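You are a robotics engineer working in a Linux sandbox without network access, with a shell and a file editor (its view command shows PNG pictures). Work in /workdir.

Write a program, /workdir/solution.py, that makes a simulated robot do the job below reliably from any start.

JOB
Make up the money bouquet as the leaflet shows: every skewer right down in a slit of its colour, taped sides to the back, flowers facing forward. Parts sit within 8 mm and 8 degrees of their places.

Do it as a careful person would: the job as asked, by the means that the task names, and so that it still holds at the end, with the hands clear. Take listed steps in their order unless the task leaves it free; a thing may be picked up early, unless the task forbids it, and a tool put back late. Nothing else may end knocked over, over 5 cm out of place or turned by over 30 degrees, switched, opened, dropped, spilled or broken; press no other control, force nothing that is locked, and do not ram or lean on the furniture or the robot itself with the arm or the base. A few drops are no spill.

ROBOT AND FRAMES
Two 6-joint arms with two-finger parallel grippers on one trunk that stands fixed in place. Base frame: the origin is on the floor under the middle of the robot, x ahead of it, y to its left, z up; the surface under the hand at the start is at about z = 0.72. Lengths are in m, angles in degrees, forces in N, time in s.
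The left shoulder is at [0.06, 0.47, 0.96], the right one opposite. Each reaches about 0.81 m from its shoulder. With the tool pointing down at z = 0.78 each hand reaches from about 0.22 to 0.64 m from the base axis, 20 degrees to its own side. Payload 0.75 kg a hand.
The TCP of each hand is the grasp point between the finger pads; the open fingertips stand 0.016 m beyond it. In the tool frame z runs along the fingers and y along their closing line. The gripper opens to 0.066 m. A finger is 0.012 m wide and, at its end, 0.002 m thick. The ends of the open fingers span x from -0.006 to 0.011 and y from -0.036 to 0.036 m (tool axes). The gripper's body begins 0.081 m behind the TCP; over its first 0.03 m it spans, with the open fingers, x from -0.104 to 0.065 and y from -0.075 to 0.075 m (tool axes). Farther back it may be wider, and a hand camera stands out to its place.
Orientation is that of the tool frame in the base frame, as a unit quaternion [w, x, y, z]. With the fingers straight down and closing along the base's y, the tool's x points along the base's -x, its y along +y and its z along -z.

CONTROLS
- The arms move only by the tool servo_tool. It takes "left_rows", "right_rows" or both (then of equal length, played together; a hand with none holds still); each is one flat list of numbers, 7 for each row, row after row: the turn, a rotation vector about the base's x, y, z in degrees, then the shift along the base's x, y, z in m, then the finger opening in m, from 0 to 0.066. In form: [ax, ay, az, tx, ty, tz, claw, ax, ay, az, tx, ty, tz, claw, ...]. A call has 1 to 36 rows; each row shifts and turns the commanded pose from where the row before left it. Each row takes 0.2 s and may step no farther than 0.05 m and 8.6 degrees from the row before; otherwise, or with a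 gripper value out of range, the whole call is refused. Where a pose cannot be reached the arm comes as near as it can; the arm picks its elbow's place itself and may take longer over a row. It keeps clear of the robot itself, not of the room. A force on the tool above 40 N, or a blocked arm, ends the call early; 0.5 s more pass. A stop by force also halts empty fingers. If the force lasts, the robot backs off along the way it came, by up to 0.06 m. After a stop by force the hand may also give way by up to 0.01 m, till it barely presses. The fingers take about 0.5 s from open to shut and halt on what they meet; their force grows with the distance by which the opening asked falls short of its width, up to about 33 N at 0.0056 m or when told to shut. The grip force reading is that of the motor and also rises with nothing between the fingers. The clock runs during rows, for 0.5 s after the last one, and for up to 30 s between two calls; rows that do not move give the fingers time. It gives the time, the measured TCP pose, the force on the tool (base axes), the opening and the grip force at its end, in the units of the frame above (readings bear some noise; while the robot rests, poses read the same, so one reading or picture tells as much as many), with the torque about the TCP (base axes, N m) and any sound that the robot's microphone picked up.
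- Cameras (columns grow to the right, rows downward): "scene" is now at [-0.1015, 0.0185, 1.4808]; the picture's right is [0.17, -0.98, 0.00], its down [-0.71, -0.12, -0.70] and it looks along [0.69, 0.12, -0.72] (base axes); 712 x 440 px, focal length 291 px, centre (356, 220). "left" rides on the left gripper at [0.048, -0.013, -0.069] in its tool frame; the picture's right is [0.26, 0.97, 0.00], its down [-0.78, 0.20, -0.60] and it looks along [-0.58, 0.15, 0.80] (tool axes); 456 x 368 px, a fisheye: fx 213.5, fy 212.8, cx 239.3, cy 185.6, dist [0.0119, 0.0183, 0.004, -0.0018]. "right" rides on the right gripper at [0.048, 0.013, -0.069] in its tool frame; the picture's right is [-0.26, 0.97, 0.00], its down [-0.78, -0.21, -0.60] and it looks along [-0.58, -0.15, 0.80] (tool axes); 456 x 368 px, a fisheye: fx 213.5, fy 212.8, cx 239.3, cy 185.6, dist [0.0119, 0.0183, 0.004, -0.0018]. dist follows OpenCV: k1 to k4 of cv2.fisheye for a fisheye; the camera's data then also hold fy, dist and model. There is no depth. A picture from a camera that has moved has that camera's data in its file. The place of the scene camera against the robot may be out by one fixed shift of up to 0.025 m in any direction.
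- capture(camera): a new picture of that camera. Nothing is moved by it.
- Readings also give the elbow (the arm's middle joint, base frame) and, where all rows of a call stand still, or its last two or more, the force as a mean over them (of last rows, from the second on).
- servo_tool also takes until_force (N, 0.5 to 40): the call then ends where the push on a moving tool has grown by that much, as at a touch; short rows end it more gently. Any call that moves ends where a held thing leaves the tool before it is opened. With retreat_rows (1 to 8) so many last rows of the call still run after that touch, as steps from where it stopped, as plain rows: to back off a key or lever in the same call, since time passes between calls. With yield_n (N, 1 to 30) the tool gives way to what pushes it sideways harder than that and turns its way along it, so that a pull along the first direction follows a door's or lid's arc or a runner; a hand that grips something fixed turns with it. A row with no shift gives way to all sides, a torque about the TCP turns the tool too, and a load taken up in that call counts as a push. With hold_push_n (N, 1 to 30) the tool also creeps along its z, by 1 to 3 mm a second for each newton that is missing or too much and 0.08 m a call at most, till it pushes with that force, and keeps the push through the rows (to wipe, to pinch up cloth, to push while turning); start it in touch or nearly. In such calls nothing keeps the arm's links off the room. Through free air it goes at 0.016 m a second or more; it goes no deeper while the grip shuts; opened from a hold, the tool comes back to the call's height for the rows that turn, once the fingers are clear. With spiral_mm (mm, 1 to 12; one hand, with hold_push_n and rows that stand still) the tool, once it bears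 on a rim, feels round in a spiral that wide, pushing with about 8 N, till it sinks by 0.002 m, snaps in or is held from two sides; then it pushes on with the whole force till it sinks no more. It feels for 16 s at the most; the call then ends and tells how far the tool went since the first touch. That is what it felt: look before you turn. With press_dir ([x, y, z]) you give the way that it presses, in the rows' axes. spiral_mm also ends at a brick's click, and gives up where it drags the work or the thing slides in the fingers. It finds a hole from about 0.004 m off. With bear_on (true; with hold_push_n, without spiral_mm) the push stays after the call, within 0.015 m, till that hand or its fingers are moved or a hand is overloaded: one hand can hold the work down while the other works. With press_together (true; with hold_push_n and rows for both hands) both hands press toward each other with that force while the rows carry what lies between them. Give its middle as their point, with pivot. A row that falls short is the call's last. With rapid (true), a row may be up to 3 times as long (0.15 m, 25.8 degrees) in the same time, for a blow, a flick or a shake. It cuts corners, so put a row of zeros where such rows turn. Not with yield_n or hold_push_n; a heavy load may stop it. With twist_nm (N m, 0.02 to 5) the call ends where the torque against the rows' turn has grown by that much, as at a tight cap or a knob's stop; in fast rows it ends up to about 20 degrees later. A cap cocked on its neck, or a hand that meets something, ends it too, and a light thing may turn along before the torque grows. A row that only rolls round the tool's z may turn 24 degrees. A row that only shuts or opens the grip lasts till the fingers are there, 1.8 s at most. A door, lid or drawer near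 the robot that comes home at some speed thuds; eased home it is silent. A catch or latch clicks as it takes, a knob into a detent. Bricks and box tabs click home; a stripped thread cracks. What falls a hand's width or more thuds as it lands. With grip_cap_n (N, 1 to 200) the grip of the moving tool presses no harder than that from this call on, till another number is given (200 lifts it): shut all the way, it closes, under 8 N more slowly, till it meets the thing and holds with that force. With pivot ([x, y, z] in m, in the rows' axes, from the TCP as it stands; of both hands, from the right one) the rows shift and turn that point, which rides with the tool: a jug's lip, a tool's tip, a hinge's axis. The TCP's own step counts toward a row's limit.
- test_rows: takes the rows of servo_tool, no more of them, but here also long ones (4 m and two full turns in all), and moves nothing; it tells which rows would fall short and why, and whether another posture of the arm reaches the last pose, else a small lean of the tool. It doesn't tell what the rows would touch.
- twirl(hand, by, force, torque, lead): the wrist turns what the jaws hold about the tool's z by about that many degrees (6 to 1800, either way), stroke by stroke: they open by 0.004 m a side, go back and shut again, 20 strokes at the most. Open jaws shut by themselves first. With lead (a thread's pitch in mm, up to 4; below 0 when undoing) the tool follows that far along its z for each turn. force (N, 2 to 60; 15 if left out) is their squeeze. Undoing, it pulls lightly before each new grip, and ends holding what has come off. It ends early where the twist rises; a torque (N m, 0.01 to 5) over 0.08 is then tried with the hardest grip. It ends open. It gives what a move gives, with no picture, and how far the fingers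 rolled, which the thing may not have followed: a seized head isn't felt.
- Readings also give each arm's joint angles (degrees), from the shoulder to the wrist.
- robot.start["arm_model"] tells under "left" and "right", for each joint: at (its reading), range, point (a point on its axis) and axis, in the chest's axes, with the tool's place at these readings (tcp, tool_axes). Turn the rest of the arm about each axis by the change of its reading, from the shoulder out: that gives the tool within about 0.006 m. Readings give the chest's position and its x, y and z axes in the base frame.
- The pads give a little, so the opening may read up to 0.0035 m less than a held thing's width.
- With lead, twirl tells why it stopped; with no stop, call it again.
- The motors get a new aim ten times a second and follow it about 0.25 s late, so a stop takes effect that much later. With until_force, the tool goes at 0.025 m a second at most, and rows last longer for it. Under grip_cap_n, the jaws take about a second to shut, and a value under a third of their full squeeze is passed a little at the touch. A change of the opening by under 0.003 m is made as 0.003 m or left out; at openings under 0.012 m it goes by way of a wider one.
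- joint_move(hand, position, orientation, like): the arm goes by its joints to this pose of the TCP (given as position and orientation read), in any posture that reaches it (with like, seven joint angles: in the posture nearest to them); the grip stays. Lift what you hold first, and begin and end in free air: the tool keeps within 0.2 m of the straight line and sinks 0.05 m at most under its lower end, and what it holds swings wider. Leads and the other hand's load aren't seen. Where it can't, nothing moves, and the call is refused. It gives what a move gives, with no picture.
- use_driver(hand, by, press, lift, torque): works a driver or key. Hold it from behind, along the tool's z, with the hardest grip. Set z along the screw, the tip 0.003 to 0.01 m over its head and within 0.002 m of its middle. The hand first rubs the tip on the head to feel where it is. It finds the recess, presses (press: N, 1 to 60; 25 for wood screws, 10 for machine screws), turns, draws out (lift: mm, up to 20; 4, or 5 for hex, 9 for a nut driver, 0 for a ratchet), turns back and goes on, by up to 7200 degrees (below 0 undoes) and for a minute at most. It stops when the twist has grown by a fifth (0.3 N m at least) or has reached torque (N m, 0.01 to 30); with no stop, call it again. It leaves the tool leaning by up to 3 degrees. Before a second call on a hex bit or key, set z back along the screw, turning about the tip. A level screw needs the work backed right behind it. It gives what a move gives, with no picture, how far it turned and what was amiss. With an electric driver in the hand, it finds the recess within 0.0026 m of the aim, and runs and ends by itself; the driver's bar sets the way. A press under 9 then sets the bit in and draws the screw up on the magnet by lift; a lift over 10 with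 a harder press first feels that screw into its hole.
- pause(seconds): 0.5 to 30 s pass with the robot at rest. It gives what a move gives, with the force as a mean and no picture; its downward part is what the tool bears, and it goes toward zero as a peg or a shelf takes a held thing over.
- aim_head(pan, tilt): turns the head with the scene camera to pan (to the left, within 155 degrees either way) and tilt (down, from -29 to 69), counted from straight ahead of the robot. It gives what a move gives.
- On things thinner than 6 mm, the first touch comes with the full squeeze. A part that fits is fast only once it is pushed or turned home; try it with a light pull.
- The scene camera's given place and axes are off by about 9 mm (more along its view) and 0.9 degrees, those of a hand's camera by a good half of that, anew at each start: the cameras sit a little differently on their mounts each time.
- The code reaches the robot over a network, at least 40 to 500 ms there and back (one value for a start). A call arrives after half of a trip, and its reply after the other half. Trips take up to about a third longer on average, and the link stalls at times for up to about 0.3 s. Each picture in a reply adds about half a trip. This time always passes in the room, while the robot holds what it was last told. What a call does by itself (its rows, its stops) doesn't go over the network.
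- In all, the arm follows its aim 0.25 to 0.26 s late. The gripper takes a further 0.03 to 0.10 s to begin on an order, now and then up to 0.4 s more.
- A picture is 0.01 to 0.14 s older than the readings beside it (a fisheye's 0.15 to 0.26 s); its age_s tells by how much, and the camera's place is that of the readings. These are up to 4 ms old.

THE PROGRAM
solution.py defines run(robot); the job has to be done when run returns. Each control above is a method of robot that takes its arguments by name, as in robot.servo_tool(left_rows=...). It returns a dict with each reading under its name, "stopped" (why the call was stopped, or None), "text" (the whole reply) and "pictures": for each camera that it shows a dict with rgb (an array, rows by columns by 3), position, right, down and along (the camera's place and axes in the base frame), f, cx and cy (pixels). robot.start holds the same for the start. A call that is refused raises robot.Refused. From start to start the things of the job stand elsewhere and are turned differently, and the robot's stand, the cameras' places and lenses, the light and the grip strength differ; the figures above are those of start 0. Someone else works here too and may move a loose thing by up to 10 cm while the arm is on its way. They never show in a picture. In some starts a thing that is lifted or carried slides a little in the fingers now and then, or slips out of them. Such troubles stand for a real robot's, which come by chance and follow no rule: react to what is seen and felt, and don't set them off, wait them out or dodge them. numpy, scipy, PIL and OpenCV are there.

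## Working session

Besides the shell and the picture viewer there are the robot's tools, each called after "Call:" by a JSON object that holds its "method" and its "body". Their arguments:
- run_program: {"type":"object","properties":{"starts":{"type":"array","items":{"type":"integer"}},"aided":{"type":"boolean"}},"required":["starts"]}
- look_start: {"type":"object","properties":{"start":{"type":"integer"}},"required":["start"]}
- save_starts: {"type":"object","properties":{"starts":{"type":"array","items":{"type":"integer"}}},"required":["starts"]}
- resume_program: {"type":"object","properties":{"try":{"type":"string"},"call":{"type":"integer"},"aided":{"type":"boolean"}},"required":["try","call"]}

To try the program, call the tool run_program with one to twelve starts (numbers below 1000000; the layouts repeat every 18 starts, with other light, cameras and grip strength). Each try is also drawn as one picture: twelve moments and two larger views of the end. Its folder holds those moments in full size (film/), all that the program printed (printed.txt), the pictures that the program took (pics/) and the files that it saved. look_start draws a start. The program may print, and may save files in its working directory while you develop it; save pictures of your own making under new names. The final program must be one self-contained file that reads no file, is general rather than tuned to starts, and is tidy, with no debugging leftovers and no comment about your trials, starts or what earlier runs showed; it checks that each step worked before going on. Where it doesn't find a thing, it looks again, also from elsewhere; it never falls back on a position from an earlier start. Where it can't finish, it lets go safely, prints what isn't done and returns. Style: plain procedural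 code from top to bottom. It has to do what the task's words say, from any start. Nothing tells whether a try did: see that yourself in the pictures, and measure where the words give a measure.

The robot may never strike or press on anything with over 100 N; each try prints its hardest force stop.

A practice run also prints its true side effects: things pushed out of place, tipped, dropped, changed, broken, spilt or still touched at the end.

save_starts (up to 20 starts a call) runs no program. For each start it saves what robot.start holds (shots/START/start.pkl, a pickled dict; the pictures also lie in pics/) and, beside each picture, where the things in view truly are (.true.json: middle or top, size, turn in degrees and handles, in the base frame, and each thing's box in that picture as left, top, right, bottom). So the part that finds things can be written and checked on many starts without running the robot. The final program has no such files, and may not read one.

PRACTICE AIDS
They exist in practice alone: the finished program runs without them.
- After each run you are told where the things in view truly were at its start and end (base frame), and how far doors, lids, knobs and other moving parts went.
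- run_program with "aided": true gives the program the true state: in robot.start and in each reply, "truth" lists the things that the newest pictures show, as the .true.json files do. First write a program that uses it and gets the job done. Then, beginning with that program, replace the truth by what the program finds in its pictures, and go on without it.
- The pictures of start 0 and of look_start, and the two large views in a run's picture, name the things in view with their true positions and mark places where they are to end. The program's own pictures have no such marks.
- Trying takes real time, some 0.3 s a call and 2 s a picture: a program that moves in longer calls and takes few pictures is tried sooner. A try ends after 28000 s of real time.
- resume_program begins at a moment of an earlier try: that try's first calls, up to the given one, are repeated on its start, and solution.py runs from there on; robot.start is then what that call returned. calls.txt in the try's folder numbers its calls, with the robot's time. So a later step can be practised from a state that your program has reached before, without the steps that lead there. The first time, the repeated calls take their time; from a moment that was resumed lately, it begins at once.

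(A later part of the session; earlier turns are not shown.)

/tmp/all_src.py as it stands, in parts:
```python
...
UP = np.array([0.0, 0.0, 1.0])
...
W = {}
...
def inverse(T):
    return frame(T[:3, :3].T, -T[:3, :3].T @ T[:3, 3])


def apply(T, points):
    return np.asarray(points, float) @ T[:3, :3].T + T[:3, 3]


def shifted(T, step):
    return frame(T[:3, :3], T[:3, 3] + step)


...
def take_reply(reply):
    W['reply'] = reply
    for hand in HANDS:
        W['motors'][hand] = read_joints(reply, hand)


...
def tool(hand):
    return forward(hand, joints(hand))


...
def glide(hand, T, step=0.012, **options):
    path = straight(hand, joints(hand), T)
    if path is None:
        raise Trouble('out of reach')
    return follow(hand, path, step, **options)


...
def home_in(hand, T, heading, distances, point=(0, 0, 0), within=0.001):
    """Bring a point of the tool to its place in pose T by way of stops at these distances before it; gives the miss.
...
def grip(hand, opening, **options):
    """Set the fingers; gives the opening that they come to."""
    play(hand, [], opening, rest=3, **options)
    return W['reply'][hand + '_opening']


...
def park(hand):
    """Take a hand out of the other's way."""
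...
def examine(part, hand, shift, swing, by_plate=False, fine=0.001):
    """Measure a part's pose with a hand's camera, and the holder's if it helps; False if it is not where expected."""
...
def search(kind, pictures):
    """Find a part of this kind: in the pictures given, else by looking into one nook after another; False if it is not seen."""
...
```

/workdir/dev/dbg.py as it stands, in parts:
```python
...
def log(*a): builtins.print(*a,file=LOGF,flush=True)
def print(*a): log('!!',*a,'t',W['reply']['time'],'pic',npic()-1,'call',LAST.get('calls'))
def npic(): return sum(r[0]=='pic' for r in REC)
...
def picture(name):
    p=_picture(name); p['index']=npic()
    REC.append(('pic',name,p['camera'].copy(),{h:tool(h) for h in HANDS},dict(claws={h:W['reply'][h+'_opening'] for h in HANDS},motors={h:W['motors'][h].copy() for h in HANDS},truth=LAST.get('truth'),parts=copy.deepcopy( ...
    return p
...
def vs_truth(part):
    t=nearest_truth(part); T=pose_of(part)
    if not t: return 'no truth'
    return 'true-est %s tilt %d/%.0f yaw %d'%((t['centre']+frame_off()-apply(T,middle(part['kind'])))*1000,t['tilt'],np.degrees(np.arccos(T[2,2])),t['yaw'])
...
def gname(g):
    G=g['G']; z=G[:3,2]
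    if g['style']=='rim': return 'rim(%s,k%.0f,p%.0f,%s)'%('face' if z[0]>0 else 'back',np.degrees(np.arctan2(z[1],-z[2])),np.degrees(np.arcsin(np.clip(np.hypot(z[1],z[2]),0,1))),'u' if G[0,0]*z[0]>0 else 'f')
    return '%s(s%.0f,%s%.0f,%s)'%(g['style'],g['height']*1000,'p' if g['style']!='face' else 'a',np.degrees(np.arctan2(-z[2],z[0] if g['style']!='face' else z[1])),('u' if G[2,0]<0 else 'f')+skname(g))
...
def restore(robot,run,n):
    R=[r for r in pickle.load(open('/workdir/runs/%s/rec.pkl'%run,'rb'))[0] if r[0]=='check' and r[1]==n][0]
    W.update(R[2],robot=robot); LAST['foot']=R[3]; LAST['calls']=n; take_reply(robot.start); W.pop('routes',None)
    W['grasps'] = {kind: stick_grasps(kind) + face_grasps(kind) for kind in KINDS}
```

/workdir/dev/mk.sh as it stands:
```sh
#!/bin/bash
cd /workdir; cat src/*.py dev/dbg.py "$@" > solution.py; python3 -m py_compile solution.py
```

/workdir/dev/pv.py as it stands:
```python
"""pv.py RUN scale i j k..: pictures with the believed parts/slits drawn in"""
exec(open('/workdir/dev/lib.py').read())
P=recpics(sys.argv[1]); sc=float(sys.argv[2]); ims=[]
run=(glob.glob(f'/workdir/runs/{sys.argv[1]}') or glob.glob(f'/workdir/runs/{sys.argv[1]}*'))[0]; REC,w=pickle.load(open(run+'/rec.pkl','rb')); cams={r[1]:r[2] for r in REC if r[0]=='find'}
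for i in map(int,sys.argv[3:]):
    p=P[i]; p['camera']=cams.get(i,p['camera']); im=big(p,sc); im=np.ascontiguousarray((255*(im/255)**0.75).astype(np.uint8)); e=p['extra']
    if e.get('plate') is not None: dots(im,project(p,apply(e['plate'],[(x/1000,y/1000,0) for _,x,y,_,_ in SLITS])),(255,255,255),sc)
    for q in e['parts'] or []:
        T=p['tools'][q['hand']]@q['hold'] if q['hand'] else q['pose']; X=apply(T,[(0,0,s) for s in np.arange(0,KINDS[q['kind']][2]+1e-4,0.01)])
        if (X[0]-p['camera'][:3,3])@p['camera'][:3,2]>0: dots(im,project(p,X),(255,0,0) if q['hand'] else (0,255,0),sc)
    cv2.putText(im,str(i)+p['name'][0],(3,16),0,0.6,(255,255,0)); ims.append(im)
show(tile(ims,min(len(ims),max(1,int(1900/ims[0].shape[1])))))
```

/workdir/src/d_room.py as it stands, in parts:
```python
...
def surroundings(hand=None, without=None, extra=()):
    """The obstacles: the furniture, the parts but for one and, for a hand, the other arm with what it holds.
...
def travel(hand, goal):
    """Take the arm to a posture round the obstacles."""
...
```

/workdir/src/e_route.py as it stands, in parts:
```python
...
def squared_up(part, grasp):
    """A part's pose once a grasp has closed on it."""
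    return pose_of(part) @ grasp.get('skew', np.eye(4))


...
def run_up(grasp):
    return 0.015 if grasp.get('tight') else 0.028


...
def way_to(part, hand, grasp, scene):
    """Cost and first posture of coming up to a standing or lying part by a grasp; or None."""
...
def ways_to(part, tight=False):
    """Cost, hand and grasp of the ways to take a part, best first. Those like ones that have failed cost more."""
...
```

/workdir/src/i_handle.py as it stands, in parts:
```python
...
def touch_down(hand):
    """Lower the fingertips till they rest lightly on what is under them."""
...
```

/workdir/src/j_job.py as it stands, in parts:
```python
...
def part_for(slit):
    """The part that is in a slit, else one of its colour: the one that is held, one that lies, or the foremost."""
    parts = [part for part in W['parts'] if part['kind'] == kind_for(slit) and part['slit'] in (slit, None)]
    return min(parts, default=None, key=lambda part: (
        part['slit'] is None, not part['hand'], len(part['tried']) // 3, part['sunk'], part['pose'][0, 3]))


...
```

```bash
cd /workdir && ls runs | tail -8; cut -c1-170 runs/045_start115/log.txt; cut -c1-170 runs/044_start115/log.txt | head -50
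```

```text
042_start111
042_start115
042_start116
042_start117
043_start115
044_start115
045_start115
046_start115
  examine r True pic 0-3 rot [0. 0.] tip [-0.6 -0.3 -4.5] sd 1.1 0.5 3333 true-est [ 4.  -0.5 -0.4] tilt 90/90 yaw -29
no p-30
  examine r True pic 4-8 rot [-0.1 -0. ] tip [-1.3 -0.3 -0.2] sd 1.0 0.5 33333 true-est [ 3.9 -0.2 -1.7] tilt 90/90 yaw -29
tips(s55,p-40,u<15,0>) 0.0035
  step_aside r call 1194
  step_aside r call 1195
  step_aside r call 1196
Traceback (most recent call last):
  File "solution.py", line 2481, in run
    try: experiment(Spy(robot))
         ~~~~~~~~~~^^^^^^^^^^^^
  File "solution.py", line 2567, in experiment
    travel(hand,way_to(part,hand,grasp,surroundings(without=part))[1])
    ~~~~~~^^^^^^^^^^^^^^^^^^^^^^^^^^^^^^^^^^^^^^^^^^^^^^^^^^^^^^^^^^^^
  File "solution.py", line 854, in travel
    raise Trouble('no free way for the %s arm' % hand)
<run_path>.Trouble: no free way for the right arm

CHECK 1197 end t 2452.9 real 80 cpu 22 pic 9
  examine r True pic 0-3 rot [-0.2  0. ] tip [-0.6 -0.4 -4.8] sd 1.1 0.5 3333 true-est [ 4.2 -0.3 -0.4] tilt 90/90 yaw -29
 DRAG 22 ('right', np.float64(44.0), array([-38.6,  10.6,   0. ])) from [ 175.2 -146.7  -75.4] call 1178
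  mv r t 2411.5 to [ 701.  -197.   772.7] err [-1.4  1.2 -0.4] [-0.   0.3 -0.1] F [-4.4, -1.6, 2.1] w 0.0037 
  mv r t 2413.1 to [ 701.  -197.   757.7] err [ 1.  -1.1 -0.4] [ 0.   0.4 -0.2] F [-4.2, -1.2, 2.1] w 0.0037 
  mv r t 2416.3 to [ 704.5 -198.   757.1] err [ 1.  -1.4  0.1] [ 1.1  0.3 -0.8] F [0.3, -0.6, 12.8] w 0.0037 
  mv r t 2420.3 to [ 666.  -187.4  757.1] err [  4.5 -13.8  -0.3] [-0.1  0.  -1.4] F [7.5, 0.2, 5.0] w 0.0037 
  mv r t 2422.2 to [ 670.4 -201.3  776.7] err [-1.7  1.  -0.5] [-0.2 -0.1  0.2] F [4.9, 2.2, -3.9] w 0.0037 
CHECK 1188 slit 11 t 2422.2 real 42 cpu 4 pic 5
  examine r True pic 5-5 rot [ 0.9 -0.1] tip [-5.3 -3.4 -0.1] sd 6.1 5.0 2 true-est [40.1 -6.6 -5.7] tilt 90/90 yaw -29
 PICK orange daisy None
 DRAG 34 ('right', np.float64(43.0), array([-30. ,   0.2,   0. ])) from [ 139.8 -140.8  -70. ] call 1194
  examine r False pic 6-5  true-est [70.1 -6.8 -5.7] tilt 90/90 yaw -29
!! orange slit: it is not where it was t 2482.8 pic 5 call 1210
  loose orange daisy 0 pic 5
  loose orange daisy 3 0.14 [ 175.1 -145.1  -76. ] pic 8
  loose orange daisy 3 0.14 [ 167.  -161.1  -64. ] 0.03 [ 150.8 -193.   -28. ] pic 11
  settle ('UP', 'roll 0 body 0.32', 'true-est [-0.8 -7.9 -1.6] tilt 90/90 yaw -29')
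  add orange daisy [ 129.9 -227.1  -74.3]
  examine r True pic 12-14 rot [-0.9 -0. ] tip [ 0.  -0.4 -9.2] sd 0.7 0.6 332 true-est [ 4.2 -0.2 -1.6] tilt 90/90 yaw -29
 PICK orange daisy None
 DRAG 13 ('right', np.float64(47.0), array([-15.9, -57.9,   0. ])) from [ 175.1 -146.7  -74.1] call 1242
  examine r False pic 15-17 15x 16x 17x  true-est [ 9.1 53.7 -1.6] tilt 90/90 yaw -28
!! orange slit: it is not where it was t 2596.8 pic 17 call 1267
  loose orange daisy 0 pic 17
  jm r True 1.1s [-3.2  1.1 -3.6  2.7 -8.1 26. ] err [ 0.2 -0.7  0.6  7.2  0.8 -7.2] None
  loose orange daisy 3 0.16 [ 167.  -153.1  -76. ] 0.04 [ 126.9 -176.8  -40. ] pic 20
  loose orange daisy 3 0.15 [ 159. -161.  -64.] 0.02 [ 142.8 -192.9  -28. ] pic 23
  settle ('UP', 'roll 0 body 0.35', 'true-est [-3.8 -7.2 -0.4] tilt 90/90 yaw -28')
  add orange daisy [ 122.2 -232.   -75.4]
  examine r True pic 24-28 rot [ 0.3 -0. ] tip [-0.   0.3  0. ] sd 0.9 5.0 22222 true-est [ 2.1  3.1 -0.4] tilt 90/90 yaw -28
 PICK orange daisy ('right', 7.9, 'tips(s63,p-30,f<15,0>) > edge(s18,p-160,u) > face(s100,a75,u)')
  grip r 0.0 23.3
!! orange slit: the fingers closed on nothing t 2700.7 pic 28 call 1330
  examine r True pic 29-33 rot [-3.8 -0. ] tip [-0.3  0.5  4.2] sd 1.0 0.7 32222 true-est [ 2.   1.4 -0.7] tilt 90/90 yaw -25
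 PICK orange daisy ('right', 8.3, 'tips(s55,p-30,u<15,0>) > edge(s18,p-160,u) > face(s100,a75,u)')
  step_aside r call 1345
  grip r 0.0 25.5
!! orange slit: the fingers closed on nothing t 2760.0 pic 33 call 1363
  examine r True pic 34-37 rot [-9.6 -0. ] tip [ 0.6 -7.   0.6] sd 1.2 4.9 2222 true-est [ 1.7  3.3 -0.1] tilt 90/90 yaw -15
 PICK orange daisy ('right', 9.1, 'tips(s47,p-30,u<32,0>) > edge(s18,p-160,u) > face(s100,a75,u)')
  jm r True 1.1s [ 1.   1.3 -1.8 15.  11.8 -3.5] err [-0.2 -0.8  0.3 -4.3 -0.6  4. ] None
  grip r 0.0 23.9
!! orange slit: the fingers closed on nothing t 2819.5 pic 37 call 1398
  examine r True pic 38-41 rot [ 6.1 -0. ] tip [-0.1 -3.9  2.4] sd 1.0 0.7 2223 true-est [ 1.3  1.3 -0.2] tilt 90/90 yaw -22
 PICK orange daisy ('right', 9.1, 'tips(s47,p-30,f<32,0>) > edge(s18,p-120,f) > face(s100,a75,u)')
  grip r 0.0 25.6
!! orange slit: the fingers closed on nothing t 2865.9 pic 41 call 1429
  examine r True pic 42-46 rot [ 9. -0.] tip [-0.3 13.1  3.5] sd 0.8 0.6 32222 true-est [ 1.6  1.3 -0.6] tilt 90/90 yaw -32
 PICK orange daisy ('right', 9.0, 'tips(s55,p-30,f<15,0>) > edge(s18,p-160,u) > face(s100,a75,u)')
  grip r 0.0 24.5
```

```bash
cd /workdir && cat src/a_head.py src/b_move.py
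```

```text
"""Make up the money bouquet: every skewer goes, face forward, into the slit of its colour."""
from itertools import combinations, product

import cv2
import numpy as np
from scipy import ndimage
from scipy.optimize import least_squares
from scipy.spatial import cKDTree
from scipy.spatial.distance import cdist
from scipy.spatial.transform import Rotation

HANDS = ('left', 'right')
SIDE = {'left': 1.0, 'right': -1.0}
OTHER = {'left': 'right', 'right': 'left'}
UP = np.array([0.0, 0.0, 1.0])
RANDOM = np.random.default_rng(1)

# Everything that is learnt while the program runs.
W = {}


class Trouble(Exception):
    """A step did not work out."""


# ---------------------------------------------------------------- geometry

def turn(axis, angle):
    """Rotation(s) by angle (radians) about x, y or z (axis 0, 1, 2)."""
    angle = np.asarray(angle, float)
    i, j = (axis + 1) % 3, (axis + 2) % 3
    R = np.zeros(angle.shape + (3, 3))
    R[..., axis, axis] = 1
    R[..., i, i] = R[..., j, j] = np.cos(angle)
    R[..., j, i] = np.sin(angle)
    R[..., i, j] = -R[..., j, i]
    return R


def spin(axis, degrees):
    return turn(axis, np.radians(degrees))


def frame(R=np.eye(3), p=(0, 0, 0)):
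    T = np.eye(4)
    T[:3, :3], T[:3, 3] = R, p
    return T


def inverse(T):
    return frame(T[:3, :3].T, -T[:3, :3].T @ T[:3, 3])


def apply(T, points):
    return np.asarray(points, float) @ T[:3, :3].T + T[:3, 3]


def shifted(T, step):
    return frame(T[:3, :3], T[:3, 3] + step)


def nudge(x):
    """The frame of a small motion: rotation vector, then shift."""
    return frame(cv2.Rodrigues(np.array(x[:3], float))[0], x[3:6])


def rotvec(R):
    return Rotation.from_matrix(R).as_rotvec()


def gap(A, B):
    """The small motion, in A's axes, that takes frame A to frame B."""
    D = inverse(A) @ B
    return np.r_[rotvec(D[:3, :3]), D[:3, 3]]


def unit(v):
    v = np.asarray(v, float)
    return v / (np.linalg.norm(v, axis=-1, keepdims=True) + 1e-12)


def norm(v):
    return np.linalg.norm(v, axis=-1)


# ---------------------------------------------------------------- arms

UPPER_ARM, FOREARM, HAND_LENGTH = np.array([0.06, 0, 0.3]), 0.3, 0.1996
JOINT_LOW = np.radians([-170, -98, 20, -168, -100, -168])
JOINT_HIGH = np.radians([170, 68, 170, 168, 120, 168])
LEAST_BEND = np.radians(12)
LEVEL = np.array([[0, 0, 1.0], [0, 1, 0], [-1, 0, 0]])


def shoulder(hand):
    return np.array([0.06, 0.47 * SIDE[hand], 0.96])


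def links(hand, q):
    """Tool rotation, TCP, wrist, elbow and the crook of the upper arm, for one or many postures."""
    q, s = np.asarray(q), SIDE[hand]
    upper = turn(2, -s * q[..., 0]) @ turn(1, q[..., 1])
    fore = upper @ turn(1, q[..., 2] - np.pi / 2)
    palm = fore @ turn(0, -s * q[..., 3]) @ turn(1, q[..., 4]) @ turn(0, -s * q[..., 5])
    elbow = shoulder(hand) + upper @ UPPER_ARM
    wrist = elbow + FOREARM * fore[..., 0]
    return palm @ LEVEL, wrist + HAND_LENGTH * palm[..., 0], wrist, elbow, elbow - UPPER_ARM[0] * upper[..., 0]


def forward(hand, q):
    return frame(*links(hand, q)[:2])


def solve(hand, T, bend):
    """The posture with the wrist bent this way (1 or -1) that gives a tool pose; None beyond the arm's length."""
    s, upper = SIDE[hand], norm(UPPER_ARM)
    palm = T[:3, :3] @ LEVEL.T
    w = T[:3, 3] - HAND_LENGTH * palm[:, 0] - shoulder(hand)
    d = norm(w)
    if not 0.05 < d < upper + FOREARM - 1e-4:
        return None
    heading, rise = np.arctan2(w[1], w[0]), np.arctan2(w[2], np.hypot(w[0], w[1]))
    a = np.arccos((upper ** 2 + d * d - FOREARM ** 2) / (2 * upper * d))
    b = np.arccos((FOREARM ** 2 + d * d - upper ** 2) / (2 * FOREARM * d))
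    q2 = np.pi / 2 - rise - a - np.arctan2(UPPER_ARM[0], UPPER_ARM[2])
    M = (turn(2, heading) @ turn(1, b - rise)).T @ palm
    return np.array([-s * heading, q2, b - rise + np.pi / 2 - q2, -s * np.arctan2(bend * M[1, 0], -bend * M[2, 0]),
                     bend * np.arccos(np.clip(M[0, 0], -1, 1)), -s * np.arctan2(bend * M[0, 1], bend * M[0, 2])])


def in_range(hand, q, slack=0):
    """Whether postures lie well within the joints' ranges, with the wrist not straight."""
    motor = q - W['offset'][hand]
    return np.all((motor > JOINT_LOW - slack) & (motor < JOINT_HIGH + slack), -1) & (abs(motor[..., 4]) > LEAST_BEND - slack)


def posture(hand, T, bend, slack=0):
    """The posture for a tool pose, or None if the arm cannot take it."""
    q = solve(hand, T, bend)
    return q if q is not None and in_range(hand, q, slack) and (q[4] - W['offset'][hand][4]) * bend > 0 else None


def aimed(heading, pitch, roll=0.0):
    """Tool rotation: fingers towards heading, pitched down; at roll 0 the camera is under them."""
    return spin(2, heading) @ spin(1, pitch) @ spin(0, roll) @ LEVEL


def read_joints(reply, hand):
    """The motors' angles, refined with the more finely given TCP position."""
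    q = np.radians(np.delete(reply[hand + '_joint angles'], 2))
    tcp = links(hand, np.vstack([q, q + 1e-5 * np.eye(6)]))[1]
    J = (tcp[1:] - tcp[0]).T / 1e-5
    return q + J.T @ np.linalg.solve(J @ J.T + 0.05 * np.eye(3), reply[hand + '_position'] - tcp[0])


# ---------------------------------------------------------------- cameras

def given_camera(pic):
    u, _, v = np.linalg.svd(np.array([pic['right'], pic['down'], pic['along']]).T)
    return frame(u @ v, pic['position'])


def lens_factor(pic, angle):
    k, a2 = pic['dist'], angle * angle
    return 1 + a2 * (k[0] + a2 * (k[1] + a2 * (k[2] + a2 * k[3])))


def project(pic, points, camera=None):
    """Pixels of points, seen from the picture's camera or from the given camera pose."""
    camera = pic['camera'] if camera is None else camera
    P = (np.asarray(points, float) - camera[:3, 3]) @ camera[:3, :3]
    if pic.get('dist') is None:
        scale = 1 / np.maximum(P[..., 2], 1e-3)
    else:
        r = np.hypot(P[..., 0], P[..., 1]) + 1e-12
        angle = np.arctan2(r, P[..., 2])
        scale = angle * lens_factor(pic, np.minimum(angle, 1.6)) / r
    return np.stack([pic['cx'] + pic['f'] * scale * P[..., 0],
                     pic['cy'] + pic.get('fy', pic['f']) * scale * P[..., 1]], -1)


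def rays(pic, pixels):
    """Unit directions, in the base frame, through pixels."""
    pixels = np.asarray(pixels, float)
    x, y = (pixels[..., 0] - pic['cx']) / pic['f'], (pixels[..., 1] - pic['cy']) / pic.get('fy', pic['f'])
    r = np.hypot(x, y) + 1e-12
    angle = np.arctan(r)
    if pic.get('dist') is not None:
        for _ in range(8):
            angle = r / lens_factor(pic, angle)
    return np.stack([np.sin(angle) * x / r, np.sin(angle) * y / r, np.cos(angle)], -1) @ pic['camera'][:3, :3].T


def sample(image, pixels):
    """The image's values at pixels (any shape, ending in 2)."""
    flat = np.asarray(pixels, np.float32).reshape(-1, 2)
    count = len(flat)
    flat = np.resize(flat, (count // 1024 + 1, 1024, 2))
    values = cv2.remap(image, flat, None, cv2.INTER_LINEAR, borderMode=cv2.BORDER_CONSTANT)
    return values.reshape((-1,) + image.shape[2:])[:count].reshape(np.shape(pixels)[:-1] + image.shape[2:])


# ---------------------------------------------------------------- moving

JOINT_STIFFNESS = np.array([80, 80, 80, 50, 40, 40])


def take_reply(reply):
    W['reply'] = reply
    for hand in HANDS:
        W['motors'][hand] = read_joints(reply, hand)


def joints(hand):
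    """The arm's true posture."""
    return W['motors'][hand] + W['offset'][hand]


def tool(hand):
    return forward(hand, joints(hand))


def drag(hand, q):
    """By how much the arm's weight bends the joints from their commands, and by how much friction holds them back."""
    _, _, wrist, elbow, _ = links(hand, q)
    outward = turn(2, -SIDE[hand] * q[0])[:, 0]
    sag = np.array([0, (2.2 * wrist + 0.5 * elbow - 2.7 * shoulder(hand)) @ outward, 2.1 * (wrist - elbow) @ outward, 0, 0, 0])
    return np.radians(sag), np.radians([0.15, max(0.3, 0.75 * sag[1]), 0.5, 0.22, 0.25, 0.2])


def command_for(hand, q, way):
    """The command that brings the arm to rest at posture q when its joints come from the given ways."""
    sag, friction = drag(hand, q)
    return q - W['offset'][hand] + friction * way - sag + W['trim'][hand]


def play(hand, commands, claw=None, rest=1, **options):
    """Run through joint commands as rows; False if the robot stopped or fell short."""
    claw = W['claw'][hand] if claw is None else claw
    poses = [forward(hand, q) for q in [W['command'][hand]] + list(commands)]
    rows = [[*np.degrees(rotvec(B[:3, :3] @ A[:3, :3].T)), *(B[:3, 3] - A[:3, 3]), claw] for A, B in zip(poses, poses[1:])]
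    rows += [[0, 0, 0, 0, 0, 0, claw]] * rest
    W['claw'][hand] = claw
    for first in range(0, len(rows), 36):
        flat = [float(value) for row in rows[first:first + 36] for value in row]
        reply = W['robot'].servo_tool(**{hand + '_rows': flat}, **options)
        take_reply(reply)
        if reply['stopped'] or any('out of reach' in key for key in reply):
            W['command'][hand] = W['motors'][hand]
            by_joints(hand, joints(hand))
            if 'left the tool' in (reply['stopped'] or '') and held(hand):
                lose(held(hand))
            return False
    if len(commands):
        W['command'][hand] = commands[-1]
    return True


def by_joints(hand, q):
    """Go by the joints to a nearby posture. Unlike rows, this passes a straight wrist and sets the command afresh."""
    W['trim'][hand], W['way'][hand] = np.zeros(6), np.zeros(6)
    command = command_for(hand, q, 0)
    T = forward(hand, command)
    try:
        take_reply(W['robot'].joint_move(hand=hand, position=T[:3, 3].tolist(),
                                         orientation=np.roll(Rotation.from_matrix(T[:3, :3]).as_quat(), 1).tolist(),
                                         like=np.degrees(np.insert(command, 2, 0)).tolist()))
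    except W['robot'].Refused:
        return False
    W['command'][hand] = W['motors'][hand] if W['reply']['stopped'] else command
    return not W['reply']['stopped']


def divide(hand, path, step):
    """Postures along a path, so close together that the tool goes no farther than step from one to the next."""
    out = [path[0]]
    for a, b in zip(path, path[1:]):
        R, tcp = links(hand, np.linspace(a, b, 9))[:2]
        angle = norm(rotvec(R[1:] @ R[:-1].transpose(0, 2, 1))).max() * 8
        count = int(max(norm(np.diff(tcp, axis=0)).max() * 8 / step, angle / (step * 3), abs(b - a).max() / (step * 4))) + 1
        out += list(np.linspace(a, b, count + 1)[1:])
    return out


def lead_for(hand, q, force):
    """By how much the soft joints' commands must lead for the TCP to exert this force."""
    tcp = links(hand, np.vstack([q, q + 1e-5 * np.eye(6)]))[1]
    return (tcp[1:] - tcp[0]) @ force / 1e-5 / JOINT_STIFFNESS


def follow(hand, path, step=0.03, learn=0.7, force=np.zeros(3), **options):
    """Move from the present posture through the postures of path, allowing for friction and sag."""
    before = joints(hand)
    path, way, commands = divide(hand, [before] + list(path), step), W['way'][hand], []
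    for a, b in zip(path, path[1:]):
        way = np.where(abs(b - a) > 2e-4, np.sign(b - a), way)
        commands.append(command_for(hand, b, way) + lead_for(hand, b, force))
    if not play(hand, divide(hand, [W['command'][hand]] + commands, 0.042)[1:], **options):
        return False
    W['way'][hand] = way
    W['trim'][hand] = np.clip(W['trim'][hand] + learn * (path[-1] - joints(hand)), -0.035, 0.035)
    return True


def straight(hand, q, T):
    """Postures that take the tool from posture q in a straight line to T; None if some are out of reach."""
    start = forward(hand, q)
    d = gap(start, T)
    count = int(max(norm(d[3:]) / 0.01, norm(d[:3]) / 0.06)) + 1
    path = [posture(hand, start @ nudge(d * (k + 1) / count), np.sign(q[4]), 0.07) for k in range(count)]
    if any(p is None for p in path) or abs(np.diff([q] + path, axis=0)).max() > 0.6:
        return None
    return path


def glide(hand, T, step=0.012, **options):
    path = straight(hand, joints(hand), T)
    if path is None:
        raise Trouble('out of reach')
    return follow(hand, path, step, **options)


def creep(hand, step, point=(0, 0, 0), twist=(0, 0, 0)):
    """Shift the command by a small step and turn it about a point of the tool, both in the base's axes."""
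    old, way = W['command'][hand], W['way'][hand]
    C = forward(hand, old)
    R = nudge([*twist, 0, 0, 0])[:3, :3] @ C[:3, :3]
    new = solve(hand, frame(R, apply(C, point) + step - R @ point), np.sign(old[4]))
    if new is None or abs(new - old).max() > 0.5:
        raise Trouble('out of reach')
    if abs(new[1] - old[1]) > 0.0008:
        # The shoulder follows a change of direction only once the command has crossed its friction.
        back = np.sign(new[1] - old[1]) - way[1]
        new[1] += 0.85 * back * drag(hand, new)[1][1]
        way[1] += back
    if not play(hand, divide(hand, [old, new], 0.005)[1:], rest=0):
        raise Trouble('the hand met something')


def home_in(hand, T, heading, distances, point=(0, 0, 0), within=0.001):
    """Bring a point of the tool to its place in pose T by way of stops at these distances before it; gives the miss.

    The joints' friction stays the same as long as they keep going one way, so each step can correct the last.
    """
    for stop in (*distances, 0, 0, 0, 0):
        miss = apply(T, point) - stop * heading - apply(tool(hand), point)
        along = miss @ heading
        if not stop and norm(miss - along * heading) < within and along < 1.5 * within:
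            break
        creep(hand, 0.8 * (miss - along * heading) + 0.9 * max(along, 0.3 * along) * heading, point,
              rotvec(T[:3, :3] @ tool(hand)[:3, :3].T) * (0.7 if stop > 0.003 else 0))
    note_trim(hand)
    return apply(tool(hand), point) - apply(T, point)


def note_trim(hand):
    """Take the command as the right one for where the arm now stands free."""
    error = W['command'][hand] - command_for(hand, joints(hand), W['way'][hand])
    W['trim'][hand] = np.clip(W['trim'][hand] + error, -0.02, 0.02)


def grip(hand, opening, **options):
    """Set the fingers; gives the opening that they come to."""
    play(hand, [], opening, rest=3, **options)
    return W['reply'][hand + '_opening']


def unhidden(pic, tools, claws):
    """A mask of a picture that leaves out the fingers of both hands."""
    mask = np.ones(pic['image'].shape[:2], np.float32)
    for hand in HANDS:
        balls = hand_balls(hand, claws[hand])[:42]
        centres = apply(tools[hand], balls[:, :3])
        for centre, radius in zip(project(pic, centres), pic['f'] * balls[:, 3] / norm(centres - pic['camera'][:3, 3])):
            cv2.circle(mask, (int(centre[0]), int(centre[1])), int(radius * 1.15), 0, -1)
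    return mask


def picture(name):
    """A new picture, with its camera's best known pose."""
    pic = dict(W['robot'].capture(camera=name)['pictures'][name])
    pic['image'], pic['name'] = np.asarray(pic['rgb'], np.float32), name
    if name in HANDS:
        pic['motors'] = W['motors'][name]
        pic['camera'] = tool(name) @ camera_in_tool(name)
        pic['open'] = unhidden(pic, {hand: tool(hand) for hand in HANDS}, {hand: W['reply'][hand + '_opening'] for hand in HANDS})
    else:
        pic['camera'], pic['open'] = given_camera(pic), np.ones(pic['image'].shape[:2], np.float32)
    return pic


def wake(robot):
    """Set up what is known from the first readings."""
    W.update(robot=robot, views=[], parts=[], racks=[], unexplored=[], last_seen={}, shadows={}, motors={})
    W.update(whites={hand: [] for hand in HANDS}, bound_for={hand: [] for hand in HANDS})
    take_reply(robot.start)
    W['claw'] = {hand: 0.066 for hand in HANDS}
    for key in ('offset', 'mount_error', 'trim', 'way'):
        W[key] = {hand: np.zeros(6) for hand in HANDS}
    W['command'] = {hand: command_for(hand, joints(hand), 0) for hand in HANDS}
    W['mount'] = {hand: inverse(tool(hand)) @ given_camera(robot.start['pictures'][hand]) for hand in HANDS}
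```

```bash
cd /workdir && cat > dev/y7.py <<'E'
LIMIT=20000
def st(tag,hand='right'):
    T=inverse(W['plate'])@tool(hand); r=W['reply']
    log('   ',tag,'low %.1f'%(apply(T,[(-0.003,0,0.016),(0.01,0,0.016)])[:,2].min()*1000),'roll %.1f'%np.degrees(np.arcsin(T[2,1])),'F',r[hand+'_force'],'w',r[hand+'_opening'],r[hand+'_gripper_force'],'pic',npic())
def experiment(robot):
    restore(robot,'042_start115',1164); hand='right'
    part=part_for(11); park('left')
    for to in (0.0035,0.0035,0.0035,0.0035):
        grip(hand,0.04); examine(part,hand,0.005,0.08); part['tried']=[]
        ways=ways_to(part)
        grasp=ways[0][2]; log(gname(grasp),to); grip(hand,0.022)
        travel(hand,way_to(part,hand,grasp,surroundings(without=part))[1])
        T=squared_up(part,grasp)@grasp['G']
        glide(hand,shifted(T,run_up(grasp)*UP)); home_in(hand,shifted(T,0.005*UP),-UP,(run_up(grasp)-0.005)*np.array([0.79,0.5,0.21])); st('above')
        touch_down(hand); st('down'); picture(hand)
        grip(hand,to); grip(hand,to); st('shut'); picture(hand)
        if W['reply'][hand+'_opening']>0.004:
            A=tool(hand); glide(hand,shifted(A,UP*0.015),0.006,learn=0); take_reply(robot.pause(seconds=20)); st('lifted'); picture(hand); log(vs_truth(part)); glide(hand,shifted(A,UP*0.002),0.006,learn=0)
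        grip(hand,0.022); glide(hand,shifted(tool(hand),UP*0.02),0.006,learn=0)
E
bash dev/mk.sh dev/y7.py
```

```text
(no output)
```

Call:
{"method": "resume_program", "body": {"try": "042_start115", "call": 1164, "aided": true}}

```text
start 115: the program ran to its end; ended at 2499 s after 53 calls; force stops 1, the hardest at 115 N; side effects: none; picture: runs/047_start115/film.png
truly, at the start (base frame, m): banknote on a skewer middle [0.392, 0.205, 0.849], turned -90.0 degrees; banknote on a skewer middle [0.452, 0.25, 0.849], turned -90.0 degrees; banknote on a skewer middle [0.512, 0.205, 0.849], turned -90.0 degrees; banknote on a skewer middle [0.572, 0.25, 0.849], turned -90.0 degrees; banknote on a skewer middle [0.632, 0.205, 0.849], turned -90.0 degrees; yellow wafers on a skewer middle [0.628, -0.255, 0.82], turned -90.0 degrees; green crackers on a skewer middle [0.588, -0.33, 0.809], turned -90.0 degrees; purple sweet on a skewer middle [0.548, -0.255, 0.818], turned -90.0 degrees; blue greeting on a skewer middle [0.514, -0.33, 0.792], turned -90.0 degrees; black owl on a skewer middle [0.474, -0.255, 0.798], turned -90.0 degrees; red silk daisy middle [0.443, 0.011, 0.728], turned -178.0 degrees; orange silk daisy middle [0.695, -0.213, 0.728], turned -29.0 degrees; wrapped foot with marked slits middle [0.585, -0.03, 0.868], turned -90.0 degrees; pink thank-you topper middle [0.476, 0.406, 0.78], turned -90.0 degrees; purple sweet carton middle [0.37, 0.41, 0.755], turned -90.0 degrees
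truly, at the end (base frame, m): banknote on a skewer middle [0.592, -0.031, 0.885], turned -90.0 degrees; banknote on a skewer middle [0.584, 0.016, 0.881], turned -87.0 degrees; banknote on a skewer middle [0.584, -0.076, 0.881], turned -93.0 degrees; banknote on a skewer middle [0.575, 0.058, 0.872], turned -83.0 degrees; banknote on a skewer middle [0.575, -0.119, 0.872], turned -97.0 degrees; yellow wafers on a skewer middle [0.532, -0.032, 0.859], turned -90.0 degrees; green crackers on a skewer middle [0.531, 0.026, 0.843], turned -90.0 degrees; purple sweet on a skewer middle [0.531, -0.089, 0.852], turned -90.0 degrees; blue greeting on a skewer middle [0.503, -0.014, 0.828], turned -92.0 degrees; black owl on a skewer middle [0.502, -0.057, 0.833], turned -85.0 degrees; red silk daisy middle [0.503, 0.025, 0.816], turned -101.0 degrees; orange silk daisy middle [0.687, -0.209, 0.728], turned -24.0 degrees; purple sweet carton middle [0.37, 0.48, 0.755], turned -90.0 degrees; pink thank-you topper middle [0.476, 0.406, 0.78], turned -90.0 degrees; purple sweet carton middle [0.37, 0.41, 0.755], turned -90.0 degrees; purple sweet carton middle [0.37, 0.55, 0.755], turned -90.0 degrees
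```

```bash
cd /workdir && cut -c1-200 runs/047_start115/log.txt; sed -n 1,130p src/d_room.py
```

```text
  examine r True pic 0-3 rot [-0.2  0. ] tip [-0.9 -0.5 -4.7] sd 1.1 0.5 3333 true-est [ 4.1 -0.3 -0.7] tilt 90/90 yaw -29
tips(s55,p-30,f<20,0>) 0.0035
    above low -72.0 roll 0.2 F [1.1, 1.0, 1.6] w 0.0218 0.1 pic 4
    down low -76.8 roll 0.1 F [-11.6, -5.0, 12.1] w 0.0221 0.6 pic 4
STOPPED 2422.0 servo_tool stopped in row 1 (right hand): the force on the tool passed its limit at 115 N (the readings are from after the stop); the commanded pose is now the measured one [] call 1193
    shut low -75.8 roll 0.6 F [1.2, 0.5, -1.1] w 0.0042 0.0 pic 5
    lifted low -61.6 roll 0.6 F [5.9, 2.6, -2.9] w 0.0042 0.1 pic 6
true-est [-3.9  4.7 -0.7] tilt 90/90 yaw -24
  examine r True pic 7-9 rot [-4.4  0.2] tip [-1.6  1.4  0.4] sd 0.9 0.7 323 true-est [ 1.2  0.6 -2.1] tilt 90/90 yaw -24
tips(s55,p-35,u<20,0>) 0.0035
  step_aside r call 1211
  step_aside r call 1213
  step_aside r call 1215
Traceback (most recent call last):
  File "solution.py", line 2441, in run
    try: experiment(Spy(robot))
         ~~~~~~~~~~^^^^^^^^^^^^
  File "solution.py", line 2525, in experiment
    travel(hand,way_to(part,hand,grasp,surroundings(without=part))[1])
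    ~~~~~~^^^^^^^^^^^^^^^^^^^^^^^^^^^^^^^^^^^^^^^^^^^^^^^^^^^^^^^^^^^^
  File "solution.py", line 855, in travel
    raise Trouble('no free way for the %s arm' % hand)
<run_path>.Trouble: no free way for the right arm

CHECK 1217 end t 2499.1 real 117 cpu 28 pic 10


# ---------------------------------------------------------------- what stands in the way

# A part's frame has its origin at the skewer's point, z up the skewer and x towards the taped side.
# Each kind: its slit's colour, then length, start of the body, the body's width and its thickness.
KINDS = {'note': ('pink', 0.246, 0.094, 0.065, 0.004), 'wafers': ('yellow', 0.189, 0.09, 0.05, 0.015),
         'crackers': ('green', 0.167, 0.09, 0.05, 0.015), 'sweet': ('purple', 0.185, 0.09, 0.036, 0.015),
         'owl': ('black', 0.145, 0.06, 0.031, 0.004), 'greeting': ('blue', 0.132, 0.074, 0.058, 0.004),
         'red daisy': ('red', 0.12, 0.08, 0.04, 0.016), 'orange daisy': ('orange', 0.12, 0.08, 0.04, 0.016)}
PACKETS = ('wafers', 'crackers', 'sweet')
STICK_HALF = np.array([0.0012, 0.003])
SLIT_DEPTH, RACK_DEPTH = 0.033, 0.029
TABLE_DROP, RACK_DROP = 0.078, 0.044
DECK_CORNER = np.array([0.17, 1, 0.83])
WRAP_RIM = np.array([(160, 0, 204), (152, 41, 194), (143, 83, 179), (138, 138, 174), (129, 168, 168), (105, 182, 137),
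                     (81, 196, 107), (66, 208, 92), (50, 192, 79), (22, 167, 56), (0, 161, 50), (-19, 147, 46),
                     (-34, 125, 37), (-47, 82, 20), (-57, 50, 16), (-59, 0, 12)]) / 1000


def wrap_points():
    """The wrap's paper, which runs from the plate's edge out to its rim."""
    rim = np.array([np.interp(np.linspace(0, 15, 91), range(16), column) for column in WRAP_RIM.T]).T
    way = unit(rim * (1, 0.75, 0))
    edge = way / (((way[:, :1] / 0.042) ** 4 + (way[:, 1:2] / 0.057) ** 4) ** 0.25) + (0.004, 0, 0)
    half = np.concatenate([np.linspace(a, b, int(norm(b - a) / 0.005) + 2) for a, b in zip(edge, rim)])
    return np.vstack([half, half * (1, -1, 1)])


WRAP = cKDTree(wrap_points())


def box(T, low, high):
    return T @ frame(p=np.add(low, high) / 2), np.subtract(high, low) / 2


def part_boxes(kind, T):
    _, length, body, width, thickness = KINDS[kind]
    return [box(T, (*-STICK_HALF, 0), (*STICK_HALF, body)),
            box(T, (STICK_HALF[0] - thickness, -width / 2, body), (STICK_HALF[0], width / 2, length))]


def part_balls(kind, T):
    """Balls (x, y, z, radius) that fill a part."""
    _, length, body, width, thickness = KINDS[kind]
    r = thickness / 2 + 0.002
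    balls = [(0, 0, z, 0.003) for z in np.arange(0.003, body, 0.014)]
    balls += [(STICK_HALF[0] - thickness / 2, y, z, r) for y in np.linspace(r - width / 2, width / 2 - r, int(width / 0.02) + 2)
              for z in np.linspace(body + r, length - r, int((length - body) / 0.02) + 2)]
    return np.c_[apply(T, np.array(balls)[:, :3]), np.array(balls)[:, 3]]


def hand_balls(hand, claw):
    """Balls that fill the gripper, in the tool's frame."""
    balls = []
    for z, low, high, r in ((15, -3, 10, 2.2), (8, -5.5, 11.5, 3.4), (0, -8, 13, 4.8), (-10, -12.5, 16, 7),
                            (-21, -17, 19, 9), (-33, -23, 23, 12), (-49, -29, 32, 16), (-68, -24, 24, 16)):
        balls += [(x, side * (claw * 500 + r), z, r) for side in (-1, 1)
                  for x in np.linspace(low + r, high - r, 3 if z > -30 else 2)]
    balls += [(x, y, -88, 15) for x in (-9, 9) for y in np.linspace(-63, 63, 6)]
    balls += [(54, -13 * SIDE[hand], -80, 16), (34, -13 * SIDE[hand], -86, 11), (-55, 0, -122, 15), (0, 0, -122, 37),
              (0, 0, -158, 37)] + [(x, y, -117, 20) for x in (-84, -103) for y in (-6, 6)]
    return np.array(balls) / 1000


def arm_balls(hand, q, claw, load=None):
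    """Centres and radii of the balls that fill an arm, and what it holds, at each of some postures."""
    R, tcp, wrist, elbow, crook = links(hand, np.atleast_2d(q))
    balls = hand_balls(hand, claw) if load is None else np.vstack([hand_balls(hand, claw), load])
    arm = [wrist + (elbow - wrist) * t for t in np.linspace(0, 1, 7)]
    arm += [crook + (shoulder(hand) - crook) * t for t in (0, 0.2, 0.4)]
    centres = np.concatenate([np.stack(arm, 1), balls[:, :3] @ R.transpose(0, 2, 1) + tcp[:, None]], 1)
    return centres, np.r_[0.045, np.full(5, 0.042), np.full(4, 0.05), balls[:, 3]]


def add_part(kind, pose, sunk):
    W['parts'].append({'kind': kind, 'pose': pose, 'sunk': sunk, 'hand': None, 'slit': None, 'tried': []})
    W['shadows'].pop(kind, None)
    W.pop('routes', None)


def forget(part):
    """Give up a part's place. Where it stood stays an obstacle till it is found again."""
    W['last_seen'][part['kind']] = apply(pose_of(part), (0, 0, 0.09))
    if part['sunk']:
        W['shadows'][part['kind']] = part_boxes(part['kind'], part['pose'])
    W['parts'] = [other for other in W['parts'] if other is not part]


def lose(part):
    """Note that a part has left the fingers: it stays in the slit or rack that it stood in, or else it has fallen."""
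    hand = part['hand']
    if not part['sunk']:
        forget(part)
    part['hand'] = None
    let_go(hand, part['grasp']['claw'], 0.03 * bool(part['sunk']))
    raise Trouble('it has slipped out of the fingers')


def held(hand):
    return next((part for part in W['parts'] if part['hand'] == hand), None)


def pose_of(part):
    return tool(part['hand']) @ part['hold'] if part['hand'] else part['pose']


def load_of(hand):
    part = held(hand)
    return part and part_balls(part['kind'], part['hold'])


def furniture():
    """Boxes for the robot's deck and posts, the table, the foot in its cradle, and the leaflet on its bench."""
    plate, base = W['plate'], np.eye(4)
    boxes = [box(base, (-1, -1, 0), DECK_CORNER), box(base, (-0.3, -0.15, 0), (0.03, 0.15, 1.7)),
             box(plate, (-1, -2, -1), (1, 2, -TABLE_DROP)), box(plate, (-0.04, -0.06, -0.1), (0.048, 0.06, 0)),
             box(plate, (-0.07, -0.094, -0.1), (0.07, 0.094, -0.02)), box(plate, (0.19, -0.24, 0.1), (1, 2, 0.2)),
             box(plate, (0.197, -0.23, -0.1), (1, -0.204, 0.2)), box(plate, (0.19, 0.2, -0.1), (1, 2, 0.2)),
             box(plate, (0.23, -0.24, 0.1), (1, 2, 0.42))]
    boxes += [box(frame(p=shoulder(hand)), (-0.06, -0.06, -0.2), (0.06, 0.06, 0)) for hand in HANDS]
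    return boxes + W['racks'] + W['unexplored']


def surroundings(hand=None, without=None, extra=()):
    """The obstacles: the furniture, the parts but for one and, for a hand, the other arm with what it holds.

    Unless a part is left out, the other arm also keeps the place where it is about to go.
    """
    boxes = sum(W['shadows'].values(), furniture()) + list(extra)
```

```bash
cd /workdir && cat > dev/tipstat.py <<'E'
import glob,re,collections
S=collections.defaultdict(list)
for f in sorted(glob.glob('runs/0[2-4]*/log.txt')):
    L=open(f).read().split('\n')
    for i,l in enumerate(L):
        m=re.search(r"PICK (\w+) ?\w* \('(\w+)', [\d.]+, 'tips\(s(\d+),p(-?\d+),(\w)(<(-?\d+),(-?\d+)>)?",l)
        if not m: continue
        res='?';force=''
        for k in L[i+1:i+12]:
            if k.startswith('STOPPED') and 'force' in k: force=re.search(r'at (\d+) N',k).group(1)
            if k.startswith('  grip'): res=k.split()[2]; break
            if 'PICK' in k: break
        p=int(m.group(4)); up=abs(p)<90; q=p if up else (180-abs(p))*(1 if p>0 else -1)
        S[('UP' if up else 'down',q,m.group(5))].append('%s%s%s'%(res[3:] if res not in('0.0','?') else 'NONE' if res=='0.0' else '?','!'+force if force else '','' if res not in ('0.0',) and not force else '(%s,%s,%s)'%(f[5:8]+f[14:-8],m.group(7),m.group(8))))
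for k in sorted(S): print(k,' '.join(S[k]))
E
python3 dev/tipstat.py | cut -c1-420; grep -h "STOPPED.*force" runs/0[34]*/log.txt | sed 's/.*at \([0-9]*\) N.*/\1/' | tr '\n' ' '
```

```text
('UP', -40, 'u') ? ? 048 ? 048 05 046
('UP', -35, 'f') 046
('UP', -35, 'u') NONE(046115,25,0) NONE(046115,35,0)
('UP', -30, 'f') NONE(044115,15,0) NONE(044115,32,0) NONE(044115,15,0) NONE!40(044115,15,0) NONE(046115,20,0) NONE!40(046115,35,0) NONE(046115,35,0)
('UP', -30, 'u') 048 NONE(044115,15,0) NONE(044115,32,0)
('UP', -10, 'f') 049
('UP', -10, 'u') NONE(03962,0,0)
('UP', 20, 'f') ? 05
('UP', 40, 'f') NONE(03636,-15,0)
('down', -40, 'f') NONE(03962,32,0)
('down', -30, 'u') NONE(03978,-15,0)
('down', 0, 'f') 053
('down', 0, 'u') 038
('down', 10, 'f') 05 049 048 049!54(04080,0,0) 049 ?
('down', 10, 'u') 047 049 056 049 048 049
('down', 20, 'f') 053 049
('down', 20, 'u') 047 048
('down', 30, 'u') 049
('down', 40, 'f') NONE(03971,0,0)
45 41 41 40 43 45 40 44 53 43 48 46 42 40 40 42 40 79 40 42 40 40 40 53 56 48 53 48 52 47 46 53 49 46 40 49 49 48 55 40 42 50 45 43 45 54 45 40 50 54 40 40 115 
```

```bash
cd /workdir && python3 dev/pv.py 047_start115 1.6 4 5 && sed -n 130,300p src/d_room.py
```

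```text
    boxes = sum(W['shadows'].values(), furniture()) + list(extra)
    for part in W['parts']:
        if part is not without and (not part['hand'] or hand and part['hand'] != hand):
            boxes += part_boxes(part['kind'], pose_of(part))
    if not hand:
        return obstacles(boxes, None, True)
    other = OTHER[hand]
    postures = [joints(other)] + W['bound_for'][other] * (without is None)
    centres, radii = arm_balls(other, postures, W['reply'][other + '_opening'])
    return obstacles(boxes, (centres.reshape(-1, 3), np.tile(radii, len(postures))), True)


def obstacles(boxes, arm=None, wrap=False):
    frames = np.array([inverse(T)[:3] for T, _ in boxes]).transpose(1, 0, 2).reshape(-1, 4)
    return np.float32(frames.T), np.float32([half for _, half in boxes]).T.ravel(), arm, wrap


def distance(points, scene):
    """How far points are from the nearest obstacle (at least as far as 0.1 m is told as 0.1 m)."""
    frames, halves, arm, wrap = scene
    flat = np.float32(points).reshape(-1, 3)
    outside = np.maximum(abs(flat @ frames[:3] + frames[3]) - halves, 0) ** 2
    d = np.minimum(np.sqrt(outside.reshape(len(flat), 3, -1).sum(1).min(1)), 0.1)
    if wrap:
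        d = np.minimum(d, WRAP.query(apply(inverse(W['plate']), flat), distance_upper_bound=0.075)[0])
    if arm is not None:
        d = np.minimum(d, (cdist(flat, arm[0]) - arm[1]).min(1))
    return d.reshape(np.shape(points)[:-1])


def clearance(hand, q, scene, claw, load=None):
    """How far an arm is from the obstacles at each of some postures."""
    centres, radii = arm_balls(hand, q, claw, load)
    # The robot keeps clear of its deck by its own readings, which lack the joints' offsets.
    read, sizes = arm_balls(hand, q - W['offset'][hand], claw)
    deck = (norm(np.maximum(read - DECK_CORNER, 0)) - sizes).min(1) - 0.013
    return np.minimum((distance(centres, scene) - radii).min(1), 3 * deck)


def hand_clearance(hand, poses, scene, claw):
    balls = hand_balls(hand, claw)
    return (distance(np.array([apply(T, balls[:, :3]) for T in poses]), scene) - balls[:, 3]).min()


# ---------------------------------------------------------------- finding a way

JOINT_REACH = np.array([0.55, 0.55, 0.45, 0.18, 0.25, 0.12])


def overhang(hand, q, load):
    """How far a load strays, at each of some postures, from low over the table, where it could be found if it fell."""
    if load is None:
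        return np.zeros(len(q))
    R, tcp = links(hand, q)[:2]
    x, y, z = apply(inverse(W['plate']), tcp + R @ load[:, :3].mean(0)).T
    return np.maximum.reduce([-0.16 - x, x - 0.12, abs(y) - 0.3, z - 0.28, 0 * x])


def find_path(hand, goal, margin, slope):
    """Postures that lead to the goal, gaining a margin from all obstacles at this slope; None if no way is found."""
    start, scene, claw, load = joints(hand), surroundings(hand), W['reply'][hand + '_opening'], load_of(hand)
    at_ends = clearance(hand, [start, goal], scene, claw, load)
    leeway = overhang(hand, [start, goal], load).max() + 0.01 / slope - 0.01

    def free(q):
        room = np.minimum(*[c + slope * np.maximum(norm((q - end) * JOINT_REACH) - 0.01, 0) - 0.002
                            for c, end in zip(at_ends, (start, goal))])
        return (clearance(hand, q, scene, claw, load) > np.minimum(room, margin)) & (overhang(hand, q, load) < leeway)

    def reach(a, b):
        q = np.linspace(a, b, int(norm((b - a) * JOINT_REACH) / 0.012) + 3)
        for begin in range(1, len(q), 8):
            good = free(q[begin:begin + 8])
            if not good.all():
                return q[max(begin + good.argmin() - 2, 0)]
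        return b

    def grow(tree, aim):
        way = tree[norm((np.array([way[-1] for way in tree]) - aim) * JOINT_REACH).argmin()]
        end = reach(way[-1], aim)
        new = [way + [q] for q in [*np.linspace(way[-1], end, 4)[1:3], end] if q is aim or in_range(hand, q)]
        tree += new
        return new[-1] if new else way

    # A tree of ways grows from either end, first up and back, then at random, till they have met a few times.
    aims, trees, paths = [(0, goal)], ([[start]], [[goal]]), []
    for side, q in enumerate((start, goal)):
        T = forward(hand, q)
        for step in (0.15 * UP, -0.06 * T[:3, 2], (-0.06, 0, 0.03), (-0.1, 0, 0.12), 0.1 * (UP - T[:3, 2])):
            aims.append((side, posture(hand, shifted(T, step), np.sign(q[4]))))
    spread = np.outer(RANDOM.uniform(0.12, 0.6, 4000), (1, 1, 1, 1.5, 1.5, 1.5))
    extra = RANDOM.normal(start + (goal - start) * RANDOM.random((4000, 1)), spread)
    extra = extra[in_range(hand, extra) & (links(hand, extra)[1][:, 0] > 0.15) & (overhang(hand, extra, load) < leeway)][:400]
    aims += [(count % 2, q) for count, q in enumerate(extra)]
    for side, aim in aims:
        if aim is not None and len(paths) < 3:
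            way = grow(trees[side], aim)
            if way[-1] is goal:
                return [start, goal]
            back = grow(trees[1 - side], way[-1])
            if back[-1] is way[-1]:
                paths.append((way + back[-2::-1])[::1 - 2 * side])
    if not paths:
        return None
    path = min(paths, key=lambda path: norm(np.diff(path, axis=0) * JOINT_REACH).sum())
    for _ in range(2):
        stops, path = [q for a, b in zip(path, path[1:]) for q in ((a + b) / 2, b) if q is b or in_range(hand, q)], [start]
        while stops:
            last = next((k for k in range(len(stops) - 1, 0, -1) if reach(path[-1], stops[k]) is stops[k]), 0)
            path, stops = path + [stops[last]], stops[last + 1:]
    return path


def run_path(hand, path):
    """Follow a path by rows, but go by the joints where the wrist is nearly straight."""
    stops = []
    for a, b in zip(path, path[1:]):
        bend_a, bend_b = a[4] - W['offset'][hand][4], b[4] - W['offset'][hand][4]
        if bend_a * bend_b < 0 or abs(bend_a) < 0.7 * LEAST_BEND:
            enter, leave = (np.array([-1, 1]) * np.sign(bend_b) * LEAST_BEND - bend_a) / (bend_b - bend_a)
            if not follow(hand, stops + [a + (b - a) * max(enter, 0)], learn=0):
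                return False
            for share in np.linspace(max(enter, 0), leave, int(abs(b - a).max() * (leave - max(enter, 0)) / 0.45) + 2)[1:]:
                if not by_joints(hand, a + (b - a) * share):
                    return False
            stops = []
        stops += [b, b]
    return follow(hand, stops[:-1])


def edging(hand, q):
    """Postures that edge away from q, in small steps, from whatever is close to the arm or its load."""
    path, scene, claw, load = [q], surroundings(hand), W['reply'][hand + '_opening'], load_of(hand)
    while len(path) < 16 and clearance(hand, path[-1], scene, claw, load)[0] < 0.02:
        options = path[-1] + np.vstack([np.zeros(6), unit(RANDOM.normal(size=(150, 6))) * 0.008 / JOINT_REACH])
        centres, radii = arm_balls(hand, options, claw, load)
        crowding = np.exp((radii - distance(centres, scene)) / 0.006).sum(1)
        path.append(options[(crowding + 1000 * ~in_range(hand, options, 0.07)).argmin()])
    return path


def step_aside(hand):
    """Go to some nearby posture with more room, from which another way may be found."""
    follow(hand, edging(hand, joints(hand)), 0.012, learn=0)
    start, scene, claw, load = joints(hand), surroundings(hand), W['reply'][hand + '_opening'], load_of(hand)
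    options = start + RANDOM.normal(size=(300, 6)) * (0.2, 0.2, 0.2, 0.6, 0.4, 0.6)
    options = options[in_range(hand, options) & (options[:, 4] * start[4] > 0) & (links(hand, options)[1][:, 0] > 0.22)]
    for q in options[np.argsort(-np.minimum(clearance(hand, options, scene, claw, load), 0.06))][:4] if len(options) else ():
        path = find_path(hand, q, 0.02, 0.15)
        if path:
            run_path(hand, path)
            return


def travel(hand, goal):
    """Take the arm to a posture round the obstacles."""
    margins = ((0.032, 0.35), (0.025, 0.2), (0.018, 0.2), (0.015, 0.15), (0.012, 0.1))[0 if held(hand) else 1:]
    for attempt in range(3):
        lead_in = edging(hand, goal)[::-1] if attempt else [goal]
        for margin, slope in margins[attempt:]:
            path = find_path(hand, lead_in[0], margin, slope)
            if path:
                if (run_path(hand, path) and (len(lead_in) == 1 or follow(hand, lead_in[1:], 0.012))
                        and abs(joints(hand) - goal).max() < 0.1):
                    return
                break
        step_aside(hand)
    raise Trouble('no free way for the %s arm' % hand)
```

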